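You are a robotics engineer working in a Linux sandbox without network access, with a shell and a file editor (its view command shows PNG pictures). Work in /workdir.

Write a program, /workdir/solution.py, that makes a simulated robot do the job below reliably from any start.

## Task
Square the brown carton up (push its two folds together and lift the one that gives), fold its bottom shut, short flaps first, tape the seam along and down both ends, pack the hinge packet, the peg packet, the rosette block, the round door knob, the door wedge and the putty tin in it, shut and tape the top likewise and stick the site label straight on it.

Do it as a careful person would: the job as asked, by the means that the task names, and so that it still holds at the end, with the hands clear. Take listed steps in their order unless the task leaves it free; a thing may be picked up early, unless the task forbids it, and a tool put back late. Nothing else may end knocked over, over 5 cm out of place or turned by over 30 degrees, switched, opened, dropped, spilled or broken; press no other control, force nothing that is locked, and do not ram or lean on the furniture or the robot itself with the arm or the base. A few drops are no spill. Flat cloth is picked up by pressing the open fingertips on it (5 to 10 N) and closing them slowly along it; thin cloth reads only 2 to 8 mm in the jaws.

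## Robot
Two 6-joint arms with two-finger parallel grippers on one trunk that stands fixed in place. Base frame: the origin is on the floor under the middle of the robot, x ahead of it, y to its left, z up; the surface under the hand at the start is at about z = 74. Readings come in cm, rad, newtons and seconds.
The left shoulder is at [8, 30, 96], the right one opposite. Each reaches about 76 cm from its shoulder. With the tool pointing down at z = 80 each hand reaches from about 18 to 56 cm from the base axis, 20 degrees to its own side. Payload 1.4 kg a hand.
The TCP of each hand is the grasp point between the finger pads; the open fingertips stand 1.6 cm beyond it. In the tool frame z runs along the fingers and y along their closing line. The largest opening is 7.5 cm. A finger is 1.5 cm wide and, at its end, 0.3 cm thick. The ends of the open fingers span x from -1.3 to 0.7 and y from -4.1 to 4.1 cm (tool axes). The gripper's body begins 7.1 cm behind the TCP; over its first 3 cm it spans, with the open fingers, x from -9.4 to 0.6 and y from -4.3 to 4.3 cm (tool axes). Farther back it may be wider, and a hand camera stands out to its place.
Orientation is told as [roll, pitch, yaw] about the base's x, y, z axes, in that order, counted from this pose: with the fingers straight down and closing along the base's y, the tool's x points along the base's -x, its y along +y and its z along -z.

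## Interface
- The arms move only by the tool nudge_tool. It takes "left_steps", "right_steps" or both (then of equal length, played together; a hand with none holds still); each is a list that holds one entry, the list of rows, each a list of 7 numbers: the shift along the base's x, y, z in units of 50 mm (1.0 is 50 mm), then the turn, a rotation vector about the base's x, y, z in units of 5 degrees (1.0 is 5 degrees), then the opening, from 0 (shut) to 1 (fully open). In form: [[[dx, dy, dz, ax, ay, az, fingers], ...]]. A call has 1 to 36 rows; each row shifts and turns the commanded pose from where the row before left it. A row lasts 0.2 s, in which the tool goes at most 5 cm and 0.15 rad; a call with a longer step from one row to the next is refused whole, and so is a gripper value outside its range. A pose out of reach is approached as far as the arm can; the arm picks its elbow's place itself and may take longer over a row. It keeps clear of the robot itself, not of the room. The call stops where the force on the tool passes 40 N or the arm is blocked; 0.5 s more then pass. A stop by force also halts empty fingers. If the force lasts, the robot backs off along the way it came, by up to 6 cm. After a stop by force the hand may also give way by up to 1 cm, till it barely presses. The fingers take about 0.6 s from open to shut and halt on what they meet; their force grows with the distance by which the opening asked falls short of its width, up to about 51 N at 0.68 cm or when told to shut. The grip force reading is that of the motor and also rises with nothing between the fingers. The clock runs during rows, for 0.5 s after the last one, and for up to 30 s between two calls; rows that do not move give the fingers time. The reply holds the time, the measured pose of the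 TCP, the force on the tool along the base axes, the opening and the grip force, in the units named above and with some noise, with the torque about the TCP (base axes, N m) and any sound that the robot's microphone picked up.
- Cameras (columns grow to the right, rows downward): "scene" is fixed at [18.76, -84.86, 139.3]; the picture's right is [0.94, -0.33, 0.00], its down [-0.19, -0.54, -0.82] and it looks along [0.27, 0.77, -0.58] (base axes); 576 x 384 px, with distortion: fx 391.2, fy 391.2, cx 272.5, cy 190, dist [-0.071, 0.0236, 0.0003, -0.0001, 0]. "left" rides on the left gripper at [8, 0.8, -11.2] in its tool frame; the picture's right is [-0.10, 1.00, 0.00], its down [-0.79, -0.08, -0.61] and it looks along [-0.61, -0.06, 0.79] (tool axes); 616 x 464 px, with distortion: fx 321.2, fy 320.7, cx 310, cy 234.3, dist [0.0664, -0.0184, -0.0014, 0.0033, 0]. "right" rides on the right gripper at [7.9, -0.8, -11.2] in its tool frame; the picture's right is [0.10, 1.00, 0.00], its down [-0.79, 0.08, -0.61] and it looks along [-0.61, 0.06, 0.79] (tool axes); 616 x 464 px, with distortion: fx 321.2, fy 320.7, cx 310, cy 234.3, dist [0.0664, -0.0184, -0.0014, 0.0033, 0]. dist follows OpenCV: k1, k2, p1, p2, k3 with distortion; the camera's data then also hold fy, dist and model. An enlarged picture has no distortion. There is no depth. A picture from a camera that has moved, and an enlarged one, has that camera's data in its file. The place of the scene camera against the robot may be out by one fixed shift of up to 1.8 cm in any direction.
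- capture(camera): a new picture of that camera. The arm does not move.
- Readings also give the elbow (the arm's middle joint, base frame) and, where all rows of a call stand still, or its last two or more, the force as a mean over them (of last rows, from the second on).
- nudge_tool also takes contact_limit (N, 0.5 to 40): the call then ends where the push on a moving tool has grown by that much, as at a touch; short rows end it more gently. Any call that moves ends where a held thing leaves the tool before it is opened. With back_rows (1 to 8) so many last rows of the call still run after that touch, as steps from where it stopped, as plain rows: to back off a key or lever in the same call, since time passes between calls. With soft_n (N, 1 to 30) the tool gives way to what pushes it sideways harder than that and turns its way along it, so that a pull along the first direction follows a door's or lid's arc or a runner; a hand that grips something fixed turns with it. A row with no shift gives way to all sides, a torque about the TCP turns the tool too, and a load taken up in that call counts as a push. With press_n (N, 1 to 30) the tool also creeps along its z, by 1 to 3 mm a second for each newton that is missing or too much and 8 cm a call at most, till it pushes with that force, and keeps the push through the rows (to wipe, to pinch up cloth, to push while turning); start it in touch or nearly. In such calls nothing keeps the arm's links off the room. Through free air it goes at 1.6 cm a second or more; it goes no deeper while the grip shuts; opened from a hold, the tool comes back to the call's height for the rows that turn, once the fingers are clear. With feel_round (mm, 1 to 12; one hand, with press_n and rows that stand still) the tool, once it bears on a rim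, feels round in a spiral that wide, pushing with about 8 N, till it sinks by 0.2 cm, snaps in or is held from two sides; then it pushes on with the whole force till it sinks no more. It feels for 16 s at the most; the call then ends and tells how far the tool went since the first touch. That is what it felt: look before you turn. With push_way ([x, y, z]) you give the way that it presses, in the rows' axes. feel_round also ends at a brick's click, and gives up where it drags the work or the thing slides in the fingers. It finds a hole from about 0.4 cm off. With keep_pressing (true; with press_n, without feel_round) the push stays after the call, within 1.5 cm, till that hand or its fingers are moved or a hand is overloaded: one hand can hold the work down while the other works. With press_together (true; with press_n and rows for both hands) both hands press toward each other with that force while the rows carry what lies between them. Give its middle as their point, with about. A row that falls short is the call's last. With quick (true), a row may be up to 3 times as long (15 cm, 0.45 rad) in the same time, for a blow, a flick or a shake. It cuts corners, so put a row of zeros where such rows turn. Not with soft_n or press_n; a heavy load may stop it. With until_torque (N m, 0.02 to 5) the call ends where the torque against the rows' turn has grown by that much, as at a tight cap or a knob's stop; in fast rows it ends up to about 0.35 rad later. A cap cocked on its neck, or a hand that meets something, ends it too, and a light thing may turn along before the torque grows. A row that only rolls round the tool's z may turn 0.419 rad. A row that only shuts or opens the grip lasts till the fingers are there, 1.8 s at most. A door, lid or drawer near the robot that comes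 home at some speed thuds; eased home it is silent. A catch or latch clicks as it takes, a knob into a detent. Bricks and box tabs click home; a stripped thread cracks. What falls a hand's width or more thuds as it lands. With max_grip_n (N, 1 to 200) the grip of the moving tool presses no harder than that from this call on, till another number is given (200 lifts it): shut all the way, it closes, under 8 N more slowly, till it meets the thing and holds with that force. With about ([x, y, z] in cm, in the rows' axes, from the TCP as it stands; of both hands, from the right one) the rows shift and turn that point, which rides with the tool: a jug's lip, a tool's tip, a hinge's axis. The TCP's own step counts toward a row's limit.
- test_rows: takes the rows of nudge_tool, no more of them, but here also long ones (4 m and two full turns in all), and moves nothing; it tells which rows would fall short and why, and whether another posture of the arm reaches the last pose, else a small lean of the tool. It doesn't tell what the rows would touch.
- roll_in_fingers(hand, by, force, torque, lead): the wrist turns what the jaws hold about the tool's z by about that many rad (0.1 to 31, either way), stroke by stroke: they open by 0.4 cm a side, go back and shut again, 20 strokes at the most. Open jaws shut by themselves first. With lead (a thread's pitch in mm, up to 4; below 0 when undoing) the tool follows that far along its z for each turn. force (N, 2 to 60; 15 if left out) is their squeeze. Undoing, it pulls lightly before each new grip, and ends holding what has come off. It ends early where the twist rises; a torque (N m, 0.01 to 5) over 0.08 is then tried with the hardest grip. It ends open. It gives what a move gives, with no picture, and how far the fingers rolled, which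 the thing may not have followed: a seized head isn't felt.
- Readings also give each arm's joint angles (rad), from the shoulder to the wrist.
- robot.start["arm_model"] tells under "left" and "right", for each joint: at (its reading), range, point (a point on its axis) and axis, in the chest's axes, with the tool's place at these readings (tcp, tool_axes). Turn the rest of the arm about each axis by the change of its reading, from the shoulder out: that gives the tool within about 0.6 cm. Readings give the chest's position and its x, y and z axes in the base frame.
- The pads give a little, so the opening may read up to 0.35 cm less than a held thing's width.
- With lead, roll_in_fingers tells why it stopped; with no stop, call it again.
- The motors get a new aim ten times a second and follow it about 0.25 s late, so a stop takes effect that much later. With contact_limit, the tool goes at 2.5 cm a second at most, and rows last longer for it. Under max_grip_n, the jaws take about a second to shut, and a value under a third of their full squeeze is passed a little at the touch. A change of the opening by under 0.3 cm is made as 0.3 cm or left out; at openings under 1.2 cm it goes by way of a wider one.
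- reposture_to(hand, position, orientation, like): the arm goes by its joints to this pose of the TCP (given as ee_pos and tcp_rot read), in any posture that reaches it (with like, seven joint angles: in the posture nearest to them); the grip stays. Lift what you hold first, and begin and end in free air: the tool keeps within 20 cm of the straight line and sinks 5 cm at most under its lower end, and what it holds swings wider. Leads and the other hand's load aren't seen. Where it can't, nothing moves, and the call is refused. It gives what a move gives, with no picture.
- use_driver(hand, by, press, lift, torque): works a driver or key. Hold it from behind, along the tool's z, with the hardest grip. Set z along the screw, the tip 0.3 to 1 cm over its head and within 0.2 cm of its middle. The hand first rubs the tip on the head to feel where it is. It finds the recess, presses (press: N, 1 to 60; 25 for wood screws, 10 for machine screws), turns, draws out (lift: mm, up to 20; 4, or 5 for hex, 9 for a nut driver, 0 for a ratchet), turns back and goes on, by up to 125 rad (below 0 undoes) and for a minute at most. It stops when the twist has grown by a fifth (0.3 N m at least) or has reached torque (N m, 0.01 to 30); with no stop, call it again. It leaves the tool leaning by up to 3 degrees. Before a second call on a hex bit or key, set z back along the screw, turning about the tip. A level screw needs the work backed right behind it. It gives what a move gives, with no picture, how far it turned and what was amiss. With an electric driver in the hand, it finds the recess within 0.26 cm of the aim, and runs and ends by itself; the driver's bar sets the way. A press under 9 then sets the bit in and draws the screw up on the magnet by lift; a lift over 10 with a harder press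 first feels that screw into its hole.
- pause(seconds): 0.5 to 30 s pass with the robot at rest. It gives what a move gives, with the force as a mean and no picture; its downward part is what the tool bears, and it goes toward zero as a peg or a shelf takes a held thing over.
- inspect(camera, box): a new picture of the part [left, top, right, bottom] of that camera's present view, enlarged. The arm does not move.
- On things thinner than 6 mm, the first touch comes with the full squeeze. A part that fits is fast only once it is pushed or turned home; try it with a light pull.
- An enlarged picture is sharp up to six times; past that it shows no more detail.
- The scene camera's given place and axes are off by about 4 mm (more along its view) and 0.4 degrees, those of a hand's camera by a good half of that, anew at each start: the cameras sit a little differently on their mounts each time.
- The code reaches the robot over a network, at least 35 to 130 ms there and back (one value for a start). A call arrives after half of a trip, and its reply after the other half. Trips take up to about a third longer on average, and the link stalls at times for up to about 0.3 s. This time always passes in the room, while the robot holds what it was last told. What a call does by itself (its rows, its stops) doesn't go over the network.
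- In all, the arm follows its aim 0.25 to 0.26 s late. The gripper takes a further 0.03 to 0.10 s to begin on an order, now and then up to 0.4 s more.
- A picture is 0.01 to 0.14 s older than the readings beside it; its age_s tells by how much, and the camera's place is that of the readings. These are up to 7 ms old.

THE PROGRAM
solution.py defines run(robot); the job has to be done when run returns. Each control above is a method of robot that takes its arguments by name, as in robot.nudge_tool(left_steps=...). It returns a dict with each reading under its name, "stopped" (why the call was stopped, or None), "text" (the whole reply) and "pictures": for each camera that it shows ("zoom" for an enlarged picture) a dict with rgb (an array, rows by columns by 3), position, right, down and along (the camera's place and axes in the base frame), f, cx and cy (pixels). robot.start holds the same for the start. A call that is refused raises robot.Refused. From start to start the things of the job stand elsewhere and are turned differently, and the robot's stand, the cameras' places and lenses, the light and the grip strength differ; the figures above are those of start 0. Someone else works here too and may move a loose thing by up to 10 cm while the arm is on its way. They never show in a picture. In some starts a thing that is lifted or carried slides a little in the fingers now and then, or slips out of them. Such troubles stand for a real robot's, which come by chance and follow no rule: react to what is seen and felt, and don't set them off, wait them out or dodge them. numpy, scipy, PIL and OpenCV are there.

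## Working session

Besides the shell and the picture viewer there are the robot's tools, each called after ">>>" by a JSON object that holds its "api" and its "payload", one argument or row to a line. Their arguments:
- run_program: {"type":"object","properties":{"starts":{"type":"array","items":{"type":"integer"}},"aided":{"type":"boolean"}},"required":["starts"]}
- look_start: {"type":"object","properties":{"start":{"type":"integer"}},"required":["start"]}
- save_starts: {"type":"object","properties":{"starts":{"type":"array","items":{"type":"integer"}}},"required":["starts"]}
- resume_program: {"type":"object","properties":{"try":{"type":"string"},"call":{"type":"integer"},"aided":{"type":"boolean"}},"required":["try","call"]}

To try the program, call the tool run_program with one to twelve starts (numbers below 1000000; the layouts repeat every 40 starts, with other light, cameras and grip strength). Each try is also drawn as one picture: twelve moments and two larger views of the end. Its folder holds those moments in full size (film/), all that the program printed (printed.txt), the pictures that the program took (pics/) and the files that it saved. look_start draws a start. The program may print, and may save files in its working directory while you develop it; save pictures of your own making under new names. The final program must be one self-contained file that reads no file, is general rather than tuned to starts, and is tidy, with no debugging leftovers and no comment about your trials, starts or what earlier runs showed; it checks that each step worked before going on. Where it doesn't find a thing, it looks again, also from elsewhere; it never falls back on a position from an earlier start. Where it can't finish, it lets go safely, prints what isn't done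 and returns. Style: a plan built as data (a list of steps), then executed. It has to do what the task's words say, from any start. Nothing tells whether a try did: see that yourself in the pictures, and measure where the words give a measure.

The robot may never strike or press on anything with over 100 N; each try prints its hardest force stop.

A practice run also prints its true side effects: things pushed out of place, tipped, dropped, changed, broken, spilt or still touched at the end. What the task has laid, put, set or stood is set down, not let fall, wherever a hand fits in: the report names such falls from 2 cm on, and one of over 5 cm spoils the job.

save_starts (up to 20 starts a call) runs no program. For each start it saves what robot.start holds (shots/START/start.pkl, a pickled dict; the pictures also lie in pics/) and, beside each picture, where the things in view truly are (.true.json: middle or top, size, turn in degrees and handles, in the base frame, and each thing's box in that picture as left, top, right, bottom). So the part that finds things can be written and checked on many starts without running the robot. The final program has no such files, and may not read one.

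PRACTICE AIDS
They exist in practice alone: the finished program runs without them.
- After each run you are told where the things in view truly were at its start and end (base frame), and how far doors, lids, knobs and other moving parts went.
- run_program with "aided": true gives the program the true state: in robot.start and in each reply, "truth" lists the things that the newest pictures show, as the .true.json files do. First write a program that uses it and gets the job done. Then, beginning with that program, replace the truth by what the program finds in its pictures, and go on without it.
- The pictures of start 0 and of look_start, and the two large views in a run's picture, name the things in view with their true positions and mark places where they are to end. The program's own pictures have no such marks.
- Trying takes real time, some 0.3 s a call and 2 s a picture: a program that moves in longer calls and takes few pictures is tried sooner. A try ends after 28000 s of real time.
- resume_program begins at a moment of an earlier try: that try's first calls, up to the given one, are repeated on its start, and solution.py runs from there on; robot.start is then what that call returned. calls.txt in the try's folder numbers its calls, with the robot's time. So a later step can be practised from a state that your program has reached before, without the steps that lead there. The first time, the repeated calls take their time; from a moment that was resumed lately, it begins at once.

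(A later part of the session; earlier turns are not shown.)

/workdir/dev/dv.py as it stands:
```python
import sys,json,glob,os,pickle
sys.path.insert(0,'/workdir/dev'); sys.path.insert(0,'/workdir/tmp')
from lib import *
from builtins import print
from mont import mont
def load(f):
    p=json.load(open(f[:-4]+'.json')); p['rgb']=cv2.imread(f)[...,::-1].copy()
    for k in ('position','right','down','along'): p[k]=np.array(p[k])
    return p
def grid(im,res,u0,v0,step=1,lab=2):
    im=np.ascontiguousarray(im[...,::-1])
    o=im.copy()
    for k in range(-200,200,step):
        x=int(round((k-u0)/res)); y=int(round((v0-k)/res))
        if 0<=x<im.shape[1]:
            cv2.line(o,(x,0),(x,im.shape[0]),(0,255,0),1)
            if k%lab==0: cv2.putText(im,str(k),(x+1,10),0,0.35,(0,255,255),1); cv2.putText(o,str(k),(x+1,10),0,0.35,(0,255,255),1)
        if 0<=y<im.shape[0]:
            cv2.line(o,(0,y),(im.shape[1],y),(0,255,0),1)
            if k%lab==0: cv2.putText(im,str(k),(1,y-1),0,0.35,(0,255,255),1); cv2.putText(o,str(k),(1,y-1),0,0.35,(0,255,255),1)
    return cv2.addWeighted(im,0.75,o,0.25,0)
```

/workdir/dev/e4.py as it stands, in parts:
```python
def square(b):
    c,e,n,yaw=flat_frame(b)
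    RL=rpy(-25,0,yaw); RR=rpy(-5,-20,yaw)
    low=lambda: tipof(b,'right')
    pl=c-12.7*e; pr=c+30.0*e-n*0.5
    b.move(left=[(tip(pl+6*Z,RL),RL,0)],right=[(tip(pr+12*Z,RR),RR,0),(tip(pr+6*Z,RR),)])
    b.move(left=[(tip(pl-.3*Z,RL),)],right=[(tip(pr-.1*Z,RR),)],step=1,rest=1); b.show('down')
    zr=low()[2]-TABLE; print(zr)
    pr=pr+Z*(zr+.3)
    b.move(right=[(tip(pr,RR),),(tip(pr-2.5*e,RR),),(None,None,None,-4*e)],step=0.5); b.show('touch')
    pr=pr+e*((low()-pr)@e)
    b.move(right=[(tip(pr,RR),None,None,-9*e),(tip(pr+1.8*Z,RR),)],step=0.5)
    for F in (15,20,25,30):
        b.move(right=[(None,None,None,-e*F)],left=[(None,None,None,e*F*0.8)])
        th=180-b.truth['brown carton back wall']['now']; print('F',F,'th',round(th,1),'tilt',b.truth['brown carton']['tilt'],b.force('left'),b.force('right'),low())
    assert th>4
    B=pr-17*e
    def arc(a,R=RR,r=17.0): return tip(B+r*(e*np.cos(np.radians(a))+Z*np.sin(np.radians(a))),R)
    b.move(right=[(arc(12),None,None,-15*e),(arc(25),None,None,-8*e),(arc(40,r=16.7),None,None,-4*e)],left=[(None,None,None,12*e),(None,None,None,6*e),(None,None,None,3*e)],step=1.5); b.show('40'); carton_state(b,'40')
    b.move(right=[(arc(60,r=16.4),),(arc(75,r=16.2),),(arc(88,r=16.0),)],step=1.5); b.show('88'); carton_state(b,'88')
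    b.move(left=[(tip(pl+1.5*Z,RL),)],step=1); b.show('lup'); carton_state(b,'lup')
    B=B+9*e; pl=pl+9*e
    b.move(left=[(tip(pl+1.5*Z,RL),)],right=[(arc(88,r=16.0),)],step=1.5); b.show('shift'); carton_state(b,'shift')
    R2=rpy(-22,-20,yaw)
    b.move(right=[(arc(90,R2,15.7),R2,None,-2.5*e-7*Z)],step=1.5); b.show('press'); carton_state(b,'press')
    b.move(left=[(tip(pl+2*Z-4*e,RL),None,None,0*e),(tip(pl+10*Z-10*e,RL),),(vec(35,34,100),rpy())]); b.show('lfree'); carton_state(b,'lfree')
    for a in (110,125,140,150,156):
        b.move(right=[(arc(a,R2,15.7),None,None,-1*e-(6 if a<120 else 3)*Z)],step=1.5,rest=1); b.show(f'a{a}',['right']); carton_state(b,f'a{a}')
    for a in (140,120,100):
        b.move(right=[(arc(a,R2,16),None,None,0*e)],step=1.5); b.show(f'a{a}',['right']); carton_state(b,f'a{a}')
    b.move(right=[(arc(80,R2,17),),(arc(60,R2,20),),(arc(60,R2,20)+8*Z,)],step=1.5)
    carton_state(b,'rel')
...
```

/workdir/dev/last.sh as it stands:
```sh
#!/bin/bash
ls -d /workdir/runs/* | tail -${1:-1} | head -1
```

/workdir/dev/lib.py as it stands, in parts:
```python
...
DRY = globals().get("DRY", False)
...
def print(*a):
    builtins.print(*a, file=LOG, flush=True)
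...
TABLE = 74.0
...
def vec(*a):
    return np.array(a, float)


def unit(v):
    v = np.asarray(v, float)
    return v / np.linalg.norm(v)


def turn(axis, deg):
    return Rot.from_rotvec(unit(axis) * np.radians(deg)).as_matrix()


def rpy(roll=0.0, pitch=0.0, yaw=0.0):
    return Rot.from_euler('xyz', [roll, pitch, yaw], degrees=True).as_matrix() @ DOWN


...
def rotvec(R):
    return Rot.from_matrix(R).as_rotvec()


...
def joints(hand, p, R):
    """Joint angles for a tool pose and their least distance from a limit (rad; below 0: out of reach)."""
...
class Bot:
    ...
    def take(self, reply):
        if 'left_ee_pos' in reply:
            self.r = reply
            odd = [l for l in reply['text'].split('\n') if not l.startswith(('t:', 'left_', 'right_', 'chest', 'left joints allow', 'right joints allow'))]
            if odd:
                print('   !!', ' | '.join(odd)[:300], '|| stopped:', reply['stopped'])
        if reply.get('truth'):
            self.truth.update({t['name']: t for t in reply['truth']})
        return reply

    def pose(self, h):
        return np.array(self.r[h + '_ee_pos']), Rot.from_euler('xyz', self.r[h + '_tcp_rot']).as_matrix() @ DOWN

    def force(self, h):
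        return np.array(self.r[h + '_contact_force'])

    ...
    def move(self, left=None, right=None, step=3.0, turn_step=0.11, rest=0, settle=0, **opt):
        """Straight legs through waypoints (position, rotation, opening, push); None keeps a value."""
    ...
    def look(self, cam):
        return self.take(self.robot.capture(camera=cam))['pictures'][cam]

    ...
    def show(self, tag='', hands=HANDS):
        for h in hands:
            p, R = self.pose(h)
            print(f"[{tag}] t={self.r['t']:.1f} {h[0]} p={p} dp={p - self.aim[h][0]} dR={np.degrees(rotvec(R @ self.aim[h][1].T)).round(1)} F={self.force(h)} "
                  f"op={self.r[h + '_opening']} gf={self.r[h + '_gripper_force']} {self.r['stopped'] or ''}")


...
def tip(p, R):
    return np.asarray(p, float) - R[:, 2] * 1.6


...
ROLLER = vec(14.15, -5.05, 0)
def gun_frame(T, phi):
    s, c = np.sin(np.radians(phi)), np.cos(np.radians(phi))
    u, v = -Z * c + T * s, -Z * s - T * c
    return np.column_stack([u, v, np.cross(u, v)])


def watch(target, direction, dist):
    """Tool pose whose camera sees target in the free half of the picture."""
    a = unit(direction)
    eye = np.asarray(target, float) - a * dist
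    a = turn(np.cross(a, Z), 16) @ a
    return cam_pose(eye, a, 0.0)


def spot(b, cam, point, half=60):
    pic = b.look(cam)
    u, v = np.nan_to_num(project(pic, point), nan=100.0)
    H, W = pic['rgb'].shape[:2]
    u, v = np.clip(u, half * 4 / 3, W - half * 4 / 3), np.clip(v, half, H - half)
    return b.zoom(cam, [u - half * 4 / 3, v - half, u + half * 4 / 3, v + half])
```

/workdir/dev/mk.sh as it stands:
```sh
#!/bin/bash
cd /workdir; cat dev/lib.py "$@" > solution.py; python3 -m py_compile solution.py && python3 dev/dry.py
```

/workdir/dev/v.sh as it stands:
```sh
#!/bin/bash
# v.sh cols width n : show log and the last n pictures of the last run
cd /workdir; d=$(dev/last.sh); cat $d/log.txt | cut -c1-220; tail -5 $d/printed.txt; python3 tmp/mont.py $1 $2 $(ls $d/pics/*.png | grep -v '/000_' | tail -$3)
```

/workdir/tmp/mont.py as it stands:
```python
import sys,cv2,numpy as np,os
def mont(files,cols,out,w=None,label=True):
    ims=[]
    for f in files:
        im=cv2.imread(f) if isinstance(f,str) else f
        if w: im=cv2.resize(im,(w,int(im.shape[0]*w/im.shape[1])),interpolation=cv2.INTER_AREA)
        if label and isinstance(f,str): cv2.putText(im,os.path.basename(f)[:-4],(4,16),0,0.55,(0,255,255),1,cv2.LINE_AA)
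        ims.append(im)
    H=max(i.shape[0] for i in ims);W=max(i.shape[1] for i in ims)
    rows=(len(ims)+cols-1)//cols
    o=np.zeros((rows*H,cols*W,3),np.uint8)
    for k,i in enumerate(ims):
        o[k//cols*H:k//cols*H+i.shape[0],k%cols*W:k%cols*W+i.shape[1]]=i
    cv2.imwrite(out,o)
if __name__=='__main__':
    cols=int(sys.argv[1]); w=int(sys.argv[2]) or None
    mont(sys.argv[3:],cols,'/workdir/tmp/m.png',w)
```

```bash
cd /workdir; dev/v.sh 3 520 14; ls runs/022_start0/pics
```

```text
{'name': 'blue tape gun', 'centre': [45.9, -35.3, 76.9], 'size': [30.7, 12.5, 5.8], 'yaw': 5.0, 'tilt': 0, 'foot_top_z': [74.0, 79.8], 'handles': [[36.7, -37.8, 76.9]]}
['brown carton', 'hinge packet', 'brown carton inside', 'peg packet', 'rosette block', 'round door knob', 'door wedge', 'putty tin', 'site label', 'brown carton back bottom flap', 'brown carton front bottom flap', 'brown
[at] t=7.2 r p=[ 39.57 -37.66  76.89] dp=[-0.   -0.1  -0.01] dR=[-0.  -0.5 -0.3] F=[ 1.7 -0.7 -1.2] op=5.3 gf=0.2 
[grip] t=8.6 r p=[ 39.65 -37.73  76.99] dp=[ 0.08 -0.17  0.09] dR=[-0.2 -0.9 -0.5] F=[ 1.7  0.2 -0.3] op=2.23 gf=51.3 
{'name': 'blue tape gun', 'centre': [45.9, -35.0, 76.9], 'size': [30.7, 12.5, 5.8], 'yaw': 4.0, 'tilt': 0, 'foot_top_z': [74.0, 79.9], 'handles': [[36.7, -37.4, 76.9]]}
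[-6.43 -2.29  0.09]
[lift] t=10.7 r p=[ 39.24 -37.66  87.11] dp=[-0.41  0.07  0.12] dR=[ 0.4  0.8 -0.4] F=[ 0.2  0.6 -6.5] op=2.18 gf=51.0 
{'name': 'blue tape gun', 'centre': [45.3, -34.9, 86.6], 'size': [30.7, 12.5, 5.8], 'yaw': 5.0, 'tilt': 4, 'foot_top_z': [82.5, 90.7], 'handles': [[36.1, -37.5, 87.1]]}
air roller [ 36.1  -18.44  79.7 ] F [ 0.4 -0.3 -2.2] M [0.0, -0.07, 0.06] op 2.18 [28.7, -23.8, 91.5] 32.0 90 [43.5, 4.0, 74.2]
77 roller [ 36.06 -18.32  76.93] F [ 0.8 -0.4 -0.3] M [0.04, -0.05, -0.01] op 2.18 [28.7, -23.8, 88.6] 34.0 90 [43.5, 4.0, 74.2]
s-8 F4 roller [ 36.21 -17.97  76.78] F [-1.5 -0.5  4.9] M [0.44, -0.24, 0.03] op 2.18 [28.8, -23.7, 88.5] 34.0 89 [43.5, 4.0, 74.2]
s-5 F4 roller [ 38.98 -16.77  76.98] F [-2.  -3.2  2.7] M [0.37, -0.16, -0.04] op 2.18 [31.5, -22.1, 88.6] 34.0 90 [43.5, 4.0, 74.2]
s-5 F9 roller [ 38.88 -16.55  76.74] F [-1.8 -2.1  7. ] M [0.54, -0.47, 0.01] op 2.18 [31.6, -22.1, 88.6] 33.0 90 [43.5, 4.0, 74.2]
s-2 F9 roller [ 41.4  -15.12  76.85] F [-2.1 -2.5  7.7] M [0.52, -0.47, -0.05] op 2.18 [34.1, -20.5, 88.7] 34.0 90 [43.5, 4.0, 74.2]
s-2 F15 roller [ 41.24 -14.99  76.62] F [-2.3 -2.8 13.5] M [0.8, -0.77, -0.04] op 2.18 [34.2, -20.5, 88.7] 34.0 90 [43.5, 4.0, 74.2]
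s1 F15 roller [ 43.86 -13.27  76.67] F [-3.4 -2.1 13.6] M [0.81, -0.78, -0.07] op 2.18 [36.7, -18.9, 88.6] 36.0 89 [43.5, 4.0, 74.2]
s1 F22 roller [ 43.63 -13.34  76.33] F [-3.7 -1.6 19. ] M [1.02, -1.13, -0.08] op 2.19 [36.8, -18.9, 88.6] 37.0 89 [43.5, 4.0, 74.2]
s4 F22 roller [ 46.31 -11.65  76.18] F [-2.7 -2.9 18.3] M [1.01, -1.25, -0.1] op 2.23 [39.5, -17.3, 88.4] 37.0 88 [43.5, 4.0, 74.2]
up roller [ 46.62 -12.84  81.1 ] F [ 0.4 -1.2 -7. ] M [-0.01, -0.08, 0.01] op 2.19 [39.2, -17.7, 92.5] 36.0 89 [43.5, 4.0, 74.2]
000_left.json
000_left.png
000_right.json
000_right.png
000_scene.json
000_scene.png
002_right.json
002_right.png
003_scene.json
003_scene.png
008_right.json
008_right.png
017_left.json
017_left.png
018_zoom.json
018_zoom.png
025_left.json
025_left.png
026_zoom.json
026_zoom.png
028_left.json
028_left.png
029_zoom.json
029_zoom.png
032_left.json
032_left.png
033_zoom.json
033_zoom.png
035_left.json
035_left.png
036_zoom.json
036_zoom.png
038_left.json
038_left.png
039_zoom.json
039_zoom.png
042_left.json
042_left.png
043_zoom.json
043_zoom.png
044_scene.json
044_scene.png
```

View /workdir/tmp/m.png

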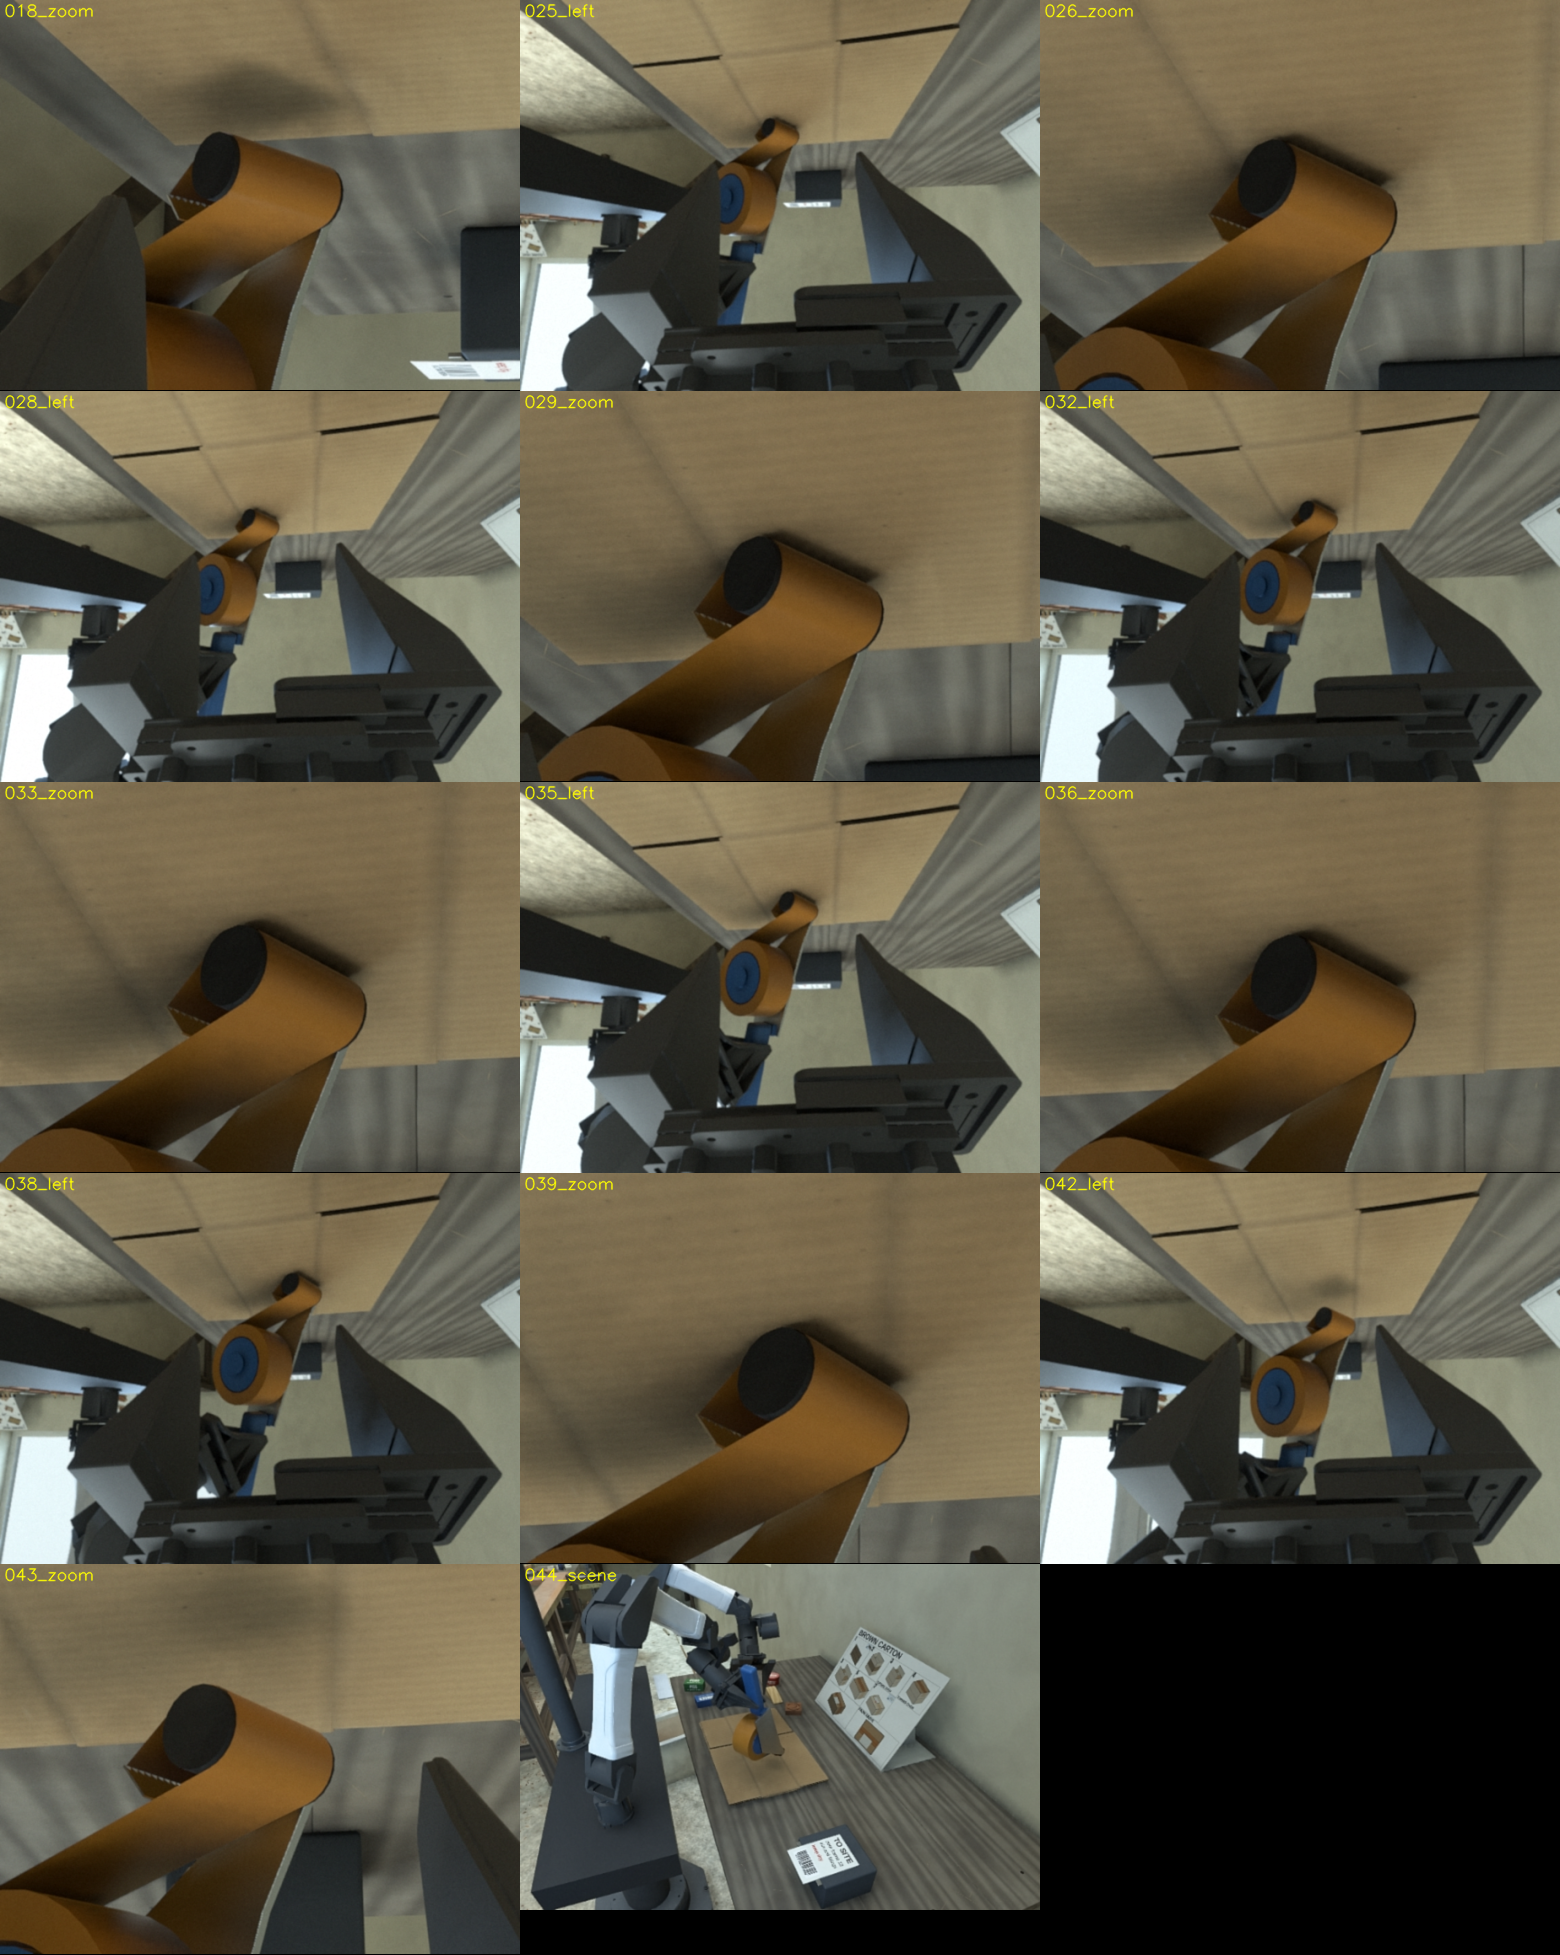

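```bash
cd /workdir
cat > dev/e6.py <<'E'
def run(robot):
    b=Bot(robot)
    b.move(right=[(vec(30,-25,100),rpy())]); b.look('right'); b.look('scene')
    g=b.truth.get('blue tape gun')
    G=turn(Z,g['yaw']); o=vec(*g['centre'])
    gp,gR=vec(-6.5,-1.7,0),rpy(0,-35,0)
    p,R=o+G@gp,G@gR
    b.move(right=[(p-R[:,2]*5+4*Z,R,0.7),(p-R[:,2]*4,),(p,)],step=2,settle=2)
    b.move(right=[(None,None,0)],rest=2); b.look('right')
    g=b.truth['blue tape gun']
    G=turn(Z,g['yaw']); o=vec(*g['centre']); p,R=b.pose('right'); gp,gR=G.T@(p-o),G.T@R; print(gp)
    b.load['right']=(5.0,gR.T@(vec(1,0,0)-gp)); b.point['right']=gR.T@(ROLLER-gp)
    b.move(right=[(p+Z*10,)],rest=2)
    T=-X
    def at(s,z,phi):
        G=gun_frame(T,phi); return vec(43,7.5,z)+s*T+G@(gp-ROLLER),G@gR
    def roller():
        p,R=b.pose('right'); return p+R@gR.T@(ROLLER-gp)
    def st(tag,pic=True):
        g=b.truth['blue tape gun']
        print(tag,'roller',roller(),'F',b.force('right'),'op',b.r['right_opening'],g['centre'],g['yaw'],g['tilt'],b.truth['brown carton']['centre'])
        if pic: spot(b,'left',roller()+Z*1,70)
    for s in (-12,-8,-4,0,4,8):
        print(s,[round(joints('right',*at(s,76.5,ph))[1],2) for ph in range(-80,41,20)])
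    b.move(right=[(p+Z*16,),at(-8,84,-30)],left=[watch((45,7.5,76),(0.15,-0.7,-0.7),32)])
    b.move(right=[at(-8,80,-30)],settle=2); st('air')
    b.move(right=[at(-8,76.8,-30)],step=1); st('77',0)
    for s,F,ph in ((-8,10,-30),(-5,10,-30),(-5,10,-60),(-1,10,-60),(-1,10,0),(2,10,0),(2,10,35),(5,10,35)):
        b.move(right=[(*at(s,76.5,ph),None,-F*Z)],step=.7); st(f's{s} F{F}',s in (-1,5))
    b.move(right=[(*at(5,76.8,35),None,-0*Z),at(5,81,35)],step=1); st('up')
    b.look('scene')
E
dev/mk.sh dev/e6.py; head -12 tmp/dry/log.txt
```

```text
         ~~~~~~~~^^^
  File "/workdir/solution.py", line 344, in run
    b.move(right=[(p+Z*16,),at(-8,84,-30)],left=[watch((45,7.5,76),(0.15,-0.7,-0.7),32)])
    ~~~~~~^^^^^^^^^^^^^^^^^^^^^^^^^^^^^^^^^^^^^^^^^^^^^^^^^^^^^^^^^^^^^^^^^^^^^^^^^^^^^^^
  File "/workdir/solution.py", line 155, in move
    raise RuntimeError(f'margin {h} {margin:.2f} {p} {q2}')
RuntimeError: margin right -0.08 [ 43.8    7.64 102.75] [0.55 0.36 1.78 0.09 0.99 2.14]

   !!  || stopped: None
   !!  || stopped: None
   !!  || stopped: None
   !!  || stopped: None
   !!  || stopped: None
   !!  || stopped: None
   !!  || stopped: None
   !!  || stopped: None
   !!  || stopped: None
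[-5.69 -1.91 -0.14]
   !!  || stopped: None
-12 [np.float64(-0.13), np.float64(0.16), np.float64(0.0), np.float64(-0.09), np.float64(-0.26), np.float64(-2.23), np.float64(-4.03)]
```

```bash
cd /workdir; sed -i 's/        print(s,\[round(joints/        print(s,[round(float(joints/; s/ph))\[1\],2) for ph/ph))[1]),2) for ph/' dev/e6.py; dev/mk.sh dev/e6.py >/dev/null; grep -v '!!' tmp/dry/log.txt | head
```

```text
[-5.69 -1.91 -0.14]
-12 [-0.13, 0.16, 0.0, -0.09, -0.26, -2.23, -4.03]
-8 [-0.24, 0.13, -0.03, -0.12, -0.16, -1.44, -3.22]
-4 [-0.36, 0.1, -0.07, -0.16, -0.2, -0.65, -2.42]
0 [-0.46, 0.07, -0.11, -0.21, -0.25, -0.24, -1.6]
4 [-0.55, 0.03, -0.16, -0.26, -0.31, -0.29, -0.79]
8 [-0.6, -0.02, -0.21, -0.32, -0.36, -0.35, -0.28]
```

```bash
cd /workdir; cat > tmp/r1.py <<'E'
import sys; sys.path.insert(0,'dev')
from dv import *
gp=vec(-6.5,-2,0)
for pit in (-35,-15,0):
  gR=rpy(0,pit,0)
  for az in (150,160,170,180,190,200):
    T=turn(Z,az)@X
    def at(s,z,phi):
        G=gun_frame(T,phi); return vec(43,7.5,z)+s*T+G@(gp-ROLLER),G@gR
    print(pit,az,[round(float(min(joints('right',*at(s,76.5,ph))[1] for s in (-8,0,5))),2) for ph in range(-80,41,20)])
E
python3 tmp/r1.py
```

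```text
-35 150 [-0.01, -0.31, -0.58, -0.76, -0.9, -1.03, -1.07]
-35 160 [-0.15, -0.19, -0.45, -0.62, -0.74, -0.83, -0.92]
-35 170 [-0.34, -0.08, -0.32, -0.46, -0.55, -0.6, -1.97]
-35 180 [-0.61, 0.02, -0.17, -0.28, -0.33, -1.4, -3.21]
-35 190 [-0.83, 0.08, -0.0, -0.06, -0.32, -2.43, -4.29]
-35 200 [-0.86, 0.18, 0.23, 0.22, -1.21, -3.36, -5.2]
-15 150 [-0.18, -0.09, -0.42, -0.72, -1.0, -0.99, -0.67]
-15 160 [-0.3, -0.05, -0.37, -0.65, -0.92, -1.08, -0.79]
-15 170 [-0.49, -0.12, -0.31, -0.57, -0.82, -1.07, -0.97]
-15 180 [-0.63, -0.18, -0.23, -0.46, -0.67, -0.87, -1.18]
-15 190 [-0.68, -0.14, -0.11, -0.28, -0.41, -1.14, -2.67]
-15 200 [-0.59, 0.09, 0.14, 0.08, -0.7, -2.55, -4.19]
0 150 [-0.23, -0.11, -0.39, -0.74, -1.09, -0.74, -0.39]
0 160 [-0.35, -0.22, -0.39, -0.74, -1.09, -0.74, -0.39]
0 170 [-0.48, -0.3, -0.39, -0.74, -1.09, -0.74, -0.39]
0 180 [-0.56, -0.34, -0.39, -0.74, -1.09, -0.74, -0.39]
0 190 [-0.57, -0.32, -0.39, -0.74, -1.09, -0.74, -0.98]
0 200 [-0.5, -0.25, -0.39, -0.74, -1.09, -0.74, -1.66]
```

```bash
cd /workdir; python3 - <<'E'
s=open('dev/e6.py').read()
s=s.replace("T=-X","T=turn(Z,187)@X")
s=s.replace("at(-8,84,-30)","at(-8,84,-60)").replace("at(-8,80,-30)","at(-8,80,-60)").replace("at(-8,76.8,-30)","at(-8,76.8,-60)")
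s=s.replace("((-8,10,-30),(-5,10,-30),(-5,10,-60),(-1,10,-60),(-1,10,0),(2,10,0),(2,10,35),(5,10,35))","((-8,10,-60),(-5,10,-60),(-1,10,-60),(2,10,-55),(5,10,-55))")
s=s.replace("at(5,76.8,35)","at(5,76.8,-55)").replace("at(5,81,35)","at(5,81,-55)")
s=s.replace("watch((45,7.5,76),(0.15,-0.7,-0.7),32)","watch((45,7.5,76),(0.0,-0.75,-0.65),34)")
open('dev/e6.py','w').write(s)
E
dev/mk.sh dev/e6.py
```

```text
dry ok, t=31
```

>>> {"api": "run_program", "payload": {
  "starts": [0],
  "aided": true
}}

```text
start 0: the program ran to its end; ended at 34 s after 29 calls; force stops 0; side effects: site tape gun is still touched; picture: runs/023_start0/film.png
truly, at the start (base frame, cm): brown carton middle [43.5, 4.0, 74.2], turned -90.0 degrees; hinge packet middle [35.1, 28.1, 75.4], turned -179.0 degrees; brown carton inside top [39.0, 4.0, 82.8], turned -90.0 degrees; peg packet middle [32.9, 41.0, 75.7], turned -21.0 degrees; rosette block middle [62.6, 12.4, 75.2], turned -23.0 degrees; round door knob middle [46.6, 30.4, 75.9], turned 103.0 degrees; door wedge middle [59.4, 23.2, 75.5], turned -88.0 degrees; putty tin middle [63.4, 35.5, 75.7], turned -34.0 degrees; site label middle [42.0, -50.0, 81.5], turned -90.0 degrees; brown carton back bottom flap middle [34.1, -13.0, 75.2], turned to 0.0 degrees (shut 90.0, open 0.0); brown carton front bottom flap middle [34.1, 4.0, 74.2], turned to 0.0 degrees (shut 90.0, open 0.0); brown carton left bottom flap middle [34.5, 7.5, 74.9], turned to 0.0 degrees (shut 90.0, open 0.0); brown carton right bottom flap middle [34.5, -16.5, 74.5], turned to -0.0 degrees (shut 90.0, open 0.0); brown carton back wall middle [43.5, -13.0, 75.2], turned to 178.0 degrees (shut 90.0, open 0.0); brown carton left wall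 middle [43.5, 7.5, 74.9], turned to 2.0 degrees (shut 90.0, open 0.0); brown carton right wall middle [43.5, -16.5, 74.5], turned to 2.0 degrees (shut 90.0, open 0.0)
truly, at the end (base frame, cm): brown carton middle [43.5, 4.0, 74.2], turned -90.0 degrees; hinge packet middle [35.1, 28.1, 75.4], turned -179.0 degrees; brown carton inside top [39.0, 4.0, 82.8], turned -90.0 degrees; peg packet middle [32.9, 41.0, 75.7], turned -21.0 degrees; rosette block middle [62.6, 12.4, 75.2], turned -23.0 degrees; round door knob middle [46.6, 30.4, 75.9], turned 103.0 degrees; door wedge middle [59.4, 23.2, 75.5], turned -88.0 degrees; putty tin middle [63.4, 35.5, 75.7], turned -34.0 degrees; site label middle [42.0, -50.0, 81.5], turned -90.0 degrees; blue tape gun middle [29.9, 4.4, 91.3], turned 7.0 degrees; brown carton left bottom flap middle [34.5, 7.5, 74.9], turned to 0.0 degrees (shut 90.0, open 0.0); brown carton front bottom flap middle [34.1, 4.0, 74.2], turned to 0.0 degrees (shut 90.0, open 0.0); brown carton left wall middle [43.5, 7.5, 74.9], turned to 2.0 degrees (shut 90.0, open 0.0); brown carton left top flap middle [52.5, 7.5, 74.8], turned to 0.3 degrees (shut 90.0, open 0.0); brown carton front top flap middle [52.9, 4.0, 74.2], turned to 0.0 degrees (shut 90.0, open 0.0); brown carton back bottom flap middle [34.1, -13.0, 75.2], turned to 0.0 degrees (shut 90.0, open 0.0)
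truly, parts that move: brown carton back bottom flap turns from 90 (shut) to 0 (open) degrees: 0 at the start, 0 to 0 on the way, 0 at the end; brown carton front bottom flap turns from 90 (shut) to 0 (open) degrees: 0 at the start, 0 to 0 on the way, 0 at the end; brown carton left bottom flap turns from 90 (shut) to 0 (open) degrees: 0 at the start, 0 to 0 on the way, 0 at the end; brown carton right bottom flap turns from 90 (shut) to 0 (open) degrees: -0 at the start, -0 to -0 on the way, -0 at the end; brown carton back wall turns from 90 (shut) to 0 (open) degrees: 178 at the start, 178 to 178 on the way, 178 at the end; brown carton left wall turns from 90 (shut) to 0 (open) degrees: 2 at the start, 2 to 2 on the way, 2 at the end; brown carton right wall turns from 90 (shut) to 0 (open) degrees: 2 at the start, 2 to 2 on the way, 2 at the end; brown carton back top flap turns from 90 (shut) to 0 (open) degrees: 0 at the start, 0 to 0 on the way, 0 at the end
```

```bash
cd /workdir; d=$(dev/last.sh); tail -12 $d/log.txt | cut -c1-200; python3 tmp/mont.py 3 460 $(ls $d/pics/*zoom.png $d/pics/*scene.png| tail -6)
```

```text
-4 [-0.45, 0.19, 0.06, -0.01, -0.03, -1.25, -3.1]
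0 [-0.6, 0.16, 0.02, -0.05, -0.07, -0.46, -2.29]
4 [-0.76, 0.08, -0.02, -0.1, -0.11, -0.07, -1.48]
8 [-0.9, -0.03, -0.07, -0.15, -0.16, -0.12, -0.67]
air roller [51.03  8.57 80.3 ] F [-0.7 -1.  -5.2] op 2.18 [41.6, 5.8, 89.5] 7.0 88 [43.5, 4.0, 74.2]
77 roller [51.35  9.15 78.44] F [-1.3 -2.   0.3] op 2.18 [41.7, 6.2, 87.4] 8.0 88 [43.5, 4.0, 74.2]
s-8 F10 roller [51.4   9.48 78.1 ] F [0.5 0.1 2.9] op 2.18 [41.8, 6.2, 87.1] 9.0 90 [43.5, 4.0, 74.2]
s-5 F10 roller [48.37  8.49 78.3 ] F [ 1.7  0.7 -0.6] op 2.18 [39.0, 5.3, 87.4] 8.0 90 [43.5, 4.0, 74.2]
s-1 F10 roller [44.24  8.1  78.38] F [1.5 1.2 0.3] op 2.18 [34.9, 4.8, 87.4] 8.0 90 [43.5, 4.0, 74.2]
s2 F10 roller [41.38  7.86 78.34] F [ 2.2  0.4 -0.2] op 2.18 [33.0, 4.6, 88.2] 8.0 90 [43.5, 4.0, 74.2]
s5 F10 roller [38.33  7.55 78.45] F [ 1.8  0.  -1.8] op 2.18 [30.0, 4.2, 88.3] 9.0 90 [43.5, 4.0, 74.2]
up roller [38.53  7.28 82.03] F [-0.7 -1.5 -6.6] op 2.18 [30.0, 4.5, 91.8] 7.0 88 [43.5, 4.0, 74.2]
```

View /workdir/tmp/m.png

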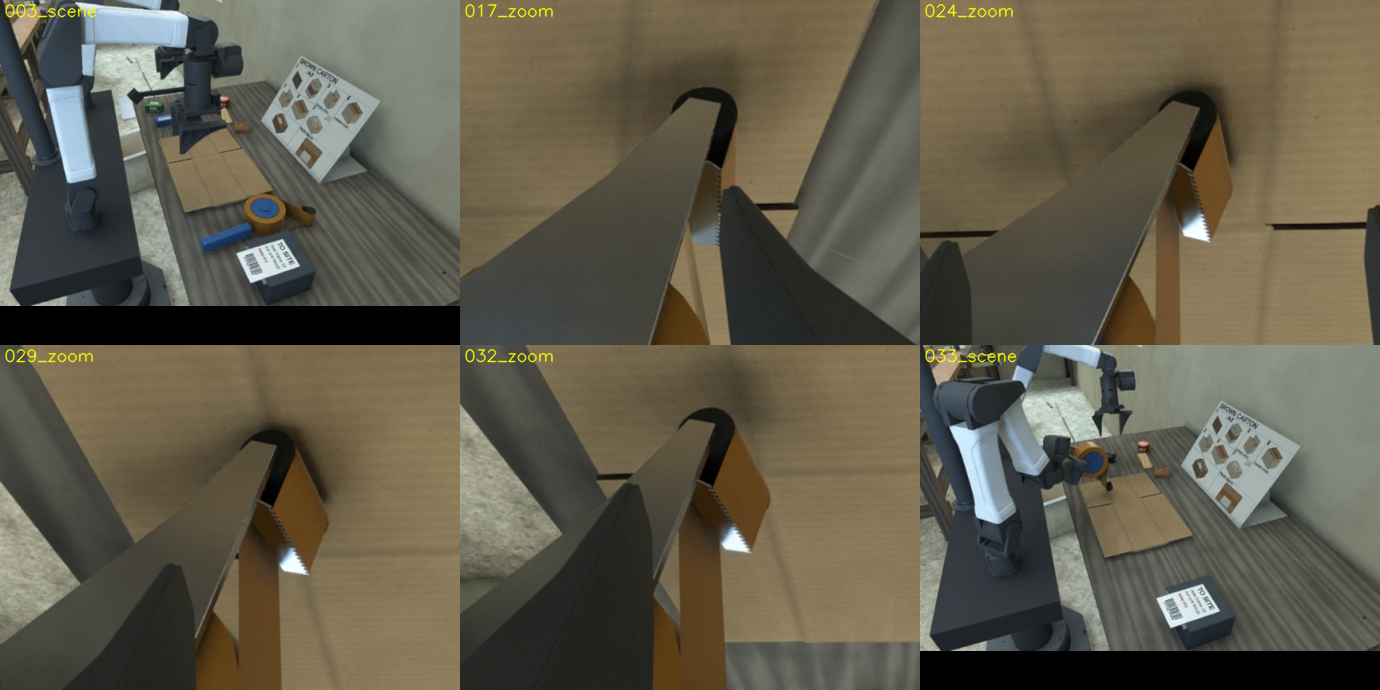

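```bash
cd /workdir
cat >> dev/lib.py <<'E'


LEN, WID, HGT, FLAP = 24.0, 17.0, 10.0, 8.4


def true_carton(b, cams=('scene',), say=''):
    """Middle and axes (top, left, back) of the squared carton, from the truth."""
    old = b.truth
    b.truth = {}
    for c in cams:
        b.look(c)
    T = b.truth
    b.truth = {**old, **T}
    sk = [t['now'] if 'back' not in n else 180 - t['now'] for n, t in T.items() if n.endswith('wall')]
    s = np.radians(90 - np.mean(sk)) if sk else 0.0
    side = vec(0, -np.sin(s), np.cos(s))
    wall = dict(front=(-side * WID / 2, Z), back=(side * WID / 2, -Z), left=(Y * LEN / 2, -Y), right=(-Y * LEN / 2, Y))
    A, B = [], []
    for n, t in T.items():
        w = n.split()[2:]
        if not n.startswith('brown carton') or w == ['inside']:
            continue
        p, inward = wall[w[0] if w else 'front']
        if len(w) == 3:
            e, a = (X if w[1] == 'top' else -X), np.radians(t['now'])
            p = p + e * (5.2 if w[0] in ('front', 'back') else 4.85) + 4.2 * (e * np.cos(a) + inward * np.sin(a))
        A.append(p)
        B.append(t['centre'])
    A, B = np.array(A), np.array(B)
    R, res = Rot.align_vectors(B - B.mean(0), A - A.mean(0))
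    C = R.as_matrix()
    m = B.mean(0) - C @ A.mean(0)
    if say:
        print(f'<{say}> m={m} top={C[:, 0]} left={C[:, 1]} n={len(A)} res={res:.2f} ' + ' '.join(''.join(w[0] for w in n.split()[2:]) + f"={t['now']:.0f}" for n, t in sorted(T.items()) if 'now' in t))
    return m, C
E
python3 - <<'E'
s=open('/workdir/dev/e4.py').read()
s=s[:s.index('def run(')]
import re
s=s.replace("; b.show('down')","").replace("; b.show('touch')","")
s=re.sub(r"; b\.show\([^\n]*","",s)
s=s.replace("""    for a in (110,125,140,150,156):
        b.move(right=[(arc(a,R2,15.7),None,None,-1*e-(6 if a<120 else 3)*Z)],step=1.5,rest=1)
    for a in (140,120,100):
        b.move(right=[(arc(a,R2,16),None,None,0*e)],step=1.5)
""","""    b.move(right=[(arc(a,R2,15.7),None,None,-1*e-(6 if a<120 else 3)*Z) for a in (110,125,140,150,156)],step=1.5,rest=1)
    b.move(right=[(arc(a,R2,16),None,None,0*e) for a in (140,120,100)],step=1.5)
""")
open('/workdir/dev/sq.py','w').write(s)
E
cat > dev/tn.py <<'E'
def roll_over(b, m, C, piv, to, yaw_to, rho=60, th0=-65, F=8):
    a=C[:,1]*np.sign(C[1,1]); a[2]=0; a=unit(a); yaw=np.degrees(np.arctan2(a[1],a[0]))-90
    S={'left':1,'right':-1}
    def at(p,yaw,th,out,F):
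        a=turn(Z,yaw)@Y
        return {h:(tip(p+s*a*(LEN/2+.35+out),rpy(-s*rho,th,yaw)),rpy(-s*rho,th,yaw),0,-s*a*F) for h,s in S.items()}
    def run(*w,**o): return b.move(**{h:[x[h] for x in w] for h in S},**o)
    run(at(piv+12*Z,yaw,th0+20,7,0),at(piv,yaw,th0,3,0))
    run(at(piv,yaw,th0,.5,0),at(piv,yaw,th0,0,F),step=1,rest=1); b.show('sq'); true_carton(b,say='sq')
    hi=vec(*((piv+to)/2)[:2],TABLE+17.5)
    run(at(piv+4*Z,yaw,th0+10,0,F),at(hi,(yaw+yaw_to)/2,th0+40,0,F),step=2); b.show('mid'); true_carton(b,say='mid')
    run(at(vec(*to[:2],TABLE+17.5),yaw_to,th0+70,0,F),at(to+2*Z,yaw_to,th0+90,0,F),step=2); b.show('end'); true_carton(b,say='end')
    run(at(to-.3*Z,yaw_to,th0+90,0,F),step=1); b.show('down'); true_carton(b,say='down')
    run(at(to-.3*Z,yaw_to,th0+90,0,0),at(to,yaw_to,th0+90,3,0),step=1); true_carton(b,say='rel')
E
cat > dev/e7.py <<'E'
def run(robot):
    b=Bot(robot)
    square(b)
    m,C=true_carton(b,say='squared') if not DRY else (vec(43,-5,82.5),np.eye(3))
    roll_over(b,m,C,m,vec(44,-3,TABLE+13.6),0)
E
sed -i 's/    assert th>4/    assert th>4 or DRY/' dev/sq.py
python3 - <<'E'
s=open('/workdir/dev/lib.py').read()
s=s.replace('''    old = b.truth
    b.truth = {}
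    for c in cams:
        b.look(c)
    T = b.truth
    b.truth = {**old''','''    if DRY:
        return vec(44, -3, 87.6), turn(Y, 90)
    old = b.truth
    b.truth = {}
    for c in cams:
        b.look(c)
    T = b.truth
    b.truth = {**old''')
s=s.replace("if not l.startswith((","if l and not l.startswith((")
open('/workdir/dev/lib.py','w').write(s)
E
dev/mk.sh dev/sq.py dev/tn.py dev/e7.py
```

```text
    ~~~^^^^^^^^^^^^^^^^^^^^^^^^^^^^^^^^^^^^^^^^^^^^^^^^^^^^^^^^^^^^^^^^^^^^^^^^^^^^^^^^^^^
  File "/workdir/solution.py", line 393, in run
    def run(*w,**o): return b.move(**{h:[x[h] for x in w] for h in S},**o)
                            ~~~~~~^^^^^^^^^^^^^^^^^^^^^^^^^^^^^^^^^^^^^^^^
  File "/workdir/solution.py", line 155, in move
    raise RuntimeError(f'margin {h} {margin:.2f} {p} {q2}')
RuntimeError: margin right -0.01 [ 44.34 -16.74  90.33] [-0.02  1.05  1.03  1.54  0.53 -0.04]
```

```bash
cd /workdir; cat > dev/tn.py <<'E'
def roll_over(b, m, C, piv, to, yaw_to, rho=62, F=8, total=90):
    a=C[:,1]*np.sign(C[1,1]); a[2]=0; a=unit(a); yaw=np.degrees(np.arctan2(a[1],a[0]))-90
    S={'left':1,'right':-1}
    def at(p,yaw,th,out,F):
        a=turn(Z,yaw)@Y
        R={s:rpy(-s*rho,-55+th*45/total,yaw)@turn(Z,-s*(th*(total-45)/total-25)/np.sin(np.radians(rho))) for s in (1,-1)}
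        return {h:(tip(p+s*a*(LEN/2+.35+out),R[s]),R[s],0,-s*a*F) for h,s in S.items()}
    def run(*w,**o): return b.move(**{h:[x[h] for x in w] for h in S},**o)
    run(at(piv+12*Z,yaw,10,7,0),at(piv,yaw,0,3,0))
    run(at(piv,yaw,0,.5,0),at(piv,yaw,0,0,F),step=1,rest=1); b.show('sq'); true_carton(b,say='sq')
    hi=vec(*((piv+to)/2)[:2],TABLE+17.5)
    run(at(piv+4*Z,yaw,10,0,F),at(hi,(yaw+yaw_to)/2,40,0,F),step=2); b.show('mid'); true_carton(b,say='mid')
    run(at(vec(*to[:2],TABLE+17.5),yaw_to,total-20,0,F),at(to+2*Z,yaw_to,total,0,F),step=2); b.show('end'); true_carton(b,say='end')
    run(at(to-.3*Z,yaw_to,total,0,F),step=1); b.show('down'); true_carton(b,say='down')
    run(at(to-.3*Z,yaw_to,total,0,0),at(to,yaw_to,total,3,0),step=1); true_carton(b,say='rel')
E
dev/mk.sh dev/sq.py dev/tn.py dev/e7.py; python3 - <<'E'
import sys; sys.path.insert(0,'/workdir/dev')
from dv import *
rho=62;total=90
for s in (1,-1):
    f=lambda th: rpy(-s*rho,-55+th*45/total,0)@turn(Z,-s*(th*(total-45)/total-25)/np.sin(np.radians(rho)))
    print(np.degrees(sum(rotvec(f(t+1)@f(t).T) for t in range(90))))
E
```

```text
dry ok, t=51
[-12.53  90.    19.67]
[ 12.53  90.   -19.67]
```

>>> {"api": "run_program", "payload": {
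  "starts": [0],
  "aided": true
}}

```text
start 0: the program ran to its end; ended at 55 s after 31 calls; force stops 0; side effects: site carton back is still touched; picture: runs/024_start0/film.png
truly, at the start (base frame, cm): brown carton middle [43.5, 4.0, 74.2], turned -90.0 degrees; hinge packet middle [35.1, 28.1, 75.4], turned -179.0 degrees; brown carton inside top [39.0, 4.0, 82.8], turned -90.0 degrees; peg packet middle [32.9, 41.0, 75.7], turned -21.0 degrees; rosette block middle [62.6, 12.4, 75.2], turned -23.0 degrees; round door knob middle [46.6, 30.4, 75.9], turned 103.0 degrees; door wedge middle [59.4, 23.2, 75.5], turned -88.0 degrees; putty tin middle [63.4, 35.5, 75.7], turned -34.0 degrees; site label middle [42.0, -50.0, 81.5], turned -90.0 degrees; brown carton back bottom flap middle [34.1, -13.0, 75.2], turned to 0.0 degrees (shut 90.0, open 0.0); brown carton front bottom flap middle [34.1, 4.0, 74.2], turned to 0.0 degrees (shut 90.0, open 0.0); brown carton left bottom flap middle [34.5, 7.5, 74.9], turned to 0.0 degrees (shut 90.0, open 0.0); brown carton right bottom flap middle [34.5, -16.5, 74.5], turned to -0.0 degrees (shut 90.0, open 0.0); brown carton back wall middle [43.5, -13.0, 75.2], turned to 178.0 degrees (shut 90.0, open 0.0); brown carton left wall middle [43.5, 7.5, 74.9], turned to 2.0 degrees (shut 90.0, open 0.0); brown carton right wall middle [43.5, -16.5, 74.5], turned to 2.0 degrees (shut 90.0, open 0.0)
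truly, at the end (base frame, cm): brown carton middle [46.1, 0.0, 74.2], turned -91.0 degrees; hinge packet middle [35.1, 28.1, 75.4], turned -179.0 degrees; peg packet middle [32.9, 41.0, 75.7], turned -21.0 degrees; round door knob middle [46.6, 30.4, 75.9], turned 103.0 degrees; door wedge middle [59.4, 23.2, 75.5], turned -88.0 degrees; putty tin middle [63.4, 35.5, 75.7], turned -34.0 degrees; site label middle [42.0, -50.0, 81.5], turned -90.0 degrees; brown carton right wall middle [45.9, -16.7, 81.5], turned to 57.8 degrees (shut 90.0, open 0.0); brown carton left wall middle [46.2, 7.6, 81.7], turned to 57.8 degrees (shut 90.0, open 0.0); brown carton back wall middle [46.0, -9.1, 88.9], turned to 122.2 degrees (shut 90.0, open 0.0); brown carton left bottom flap middle [37.2, 7.7, 81.7], turned to 0.0 degrees (shut 90.0, open 0.0); brown carton right bottom flap middle [36.9, -16.6, 81.4], turned to -0.0 degrees (shut 90.0, open 0.0); brown carton right top flap middle [54.9, -16.8, 81.4], turned to -0.0 degrees (shut 90.0, open 0.0); brown carton back bottom flap middle [36.6, -9.0, 88.9], turned to 0.0 degrees (shut 90.0, open 0.0); brown carton left top flap middle [55.2, 7.5, 81.7], turned to 0.1 degrees (shut 90.0, open 0.0); brown carton back top flap middle [55.4, -9.2, 88.9], turned to 0.0 degrees (shut 90.0, open 0.0)
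truly, parts that move: brown carton back bottom flap turns from 90 (shut) to 0 (open) degrees: 0 at the start, 0 to 0 on the way, 0 at the end; brown carton front bottom flap turns from 90 (shut) to 0 (open) degrees: 0 at the start, 0 to 0.1 on the way, 0.1 at the end; brown carton left bottom flap turns from 90 (shut) to 0 (open) degrees: 0 at the start, 0 to 0 on the way, 0 at the end; brown carton right bottom flap turns from 90 (shut) to 0 (open) degrees: -0 at the start, -0 to -0 on the way, -0 at the end; brown carton back wall turns from 90 (shut) to 0 (open) degrees: 178 at the start, 45 to 178 on the way, 122.2 at the end; brown carton left wall turns from 90 (shut) to 0 (open) degrees: 2 at the start, 2 to 93.7 on the way, 57.8 at the end; brown carton right wall turns from 90 (shut) to 0 (open) degrees: 2 at the start, 2 to 135 on the way, 57.8 at the end; brown carton left top flap turns from 90 (shut) to 0 (open) degrees: 0 at the start, 0 to 0.1 on the way, 0.1 at the end
```

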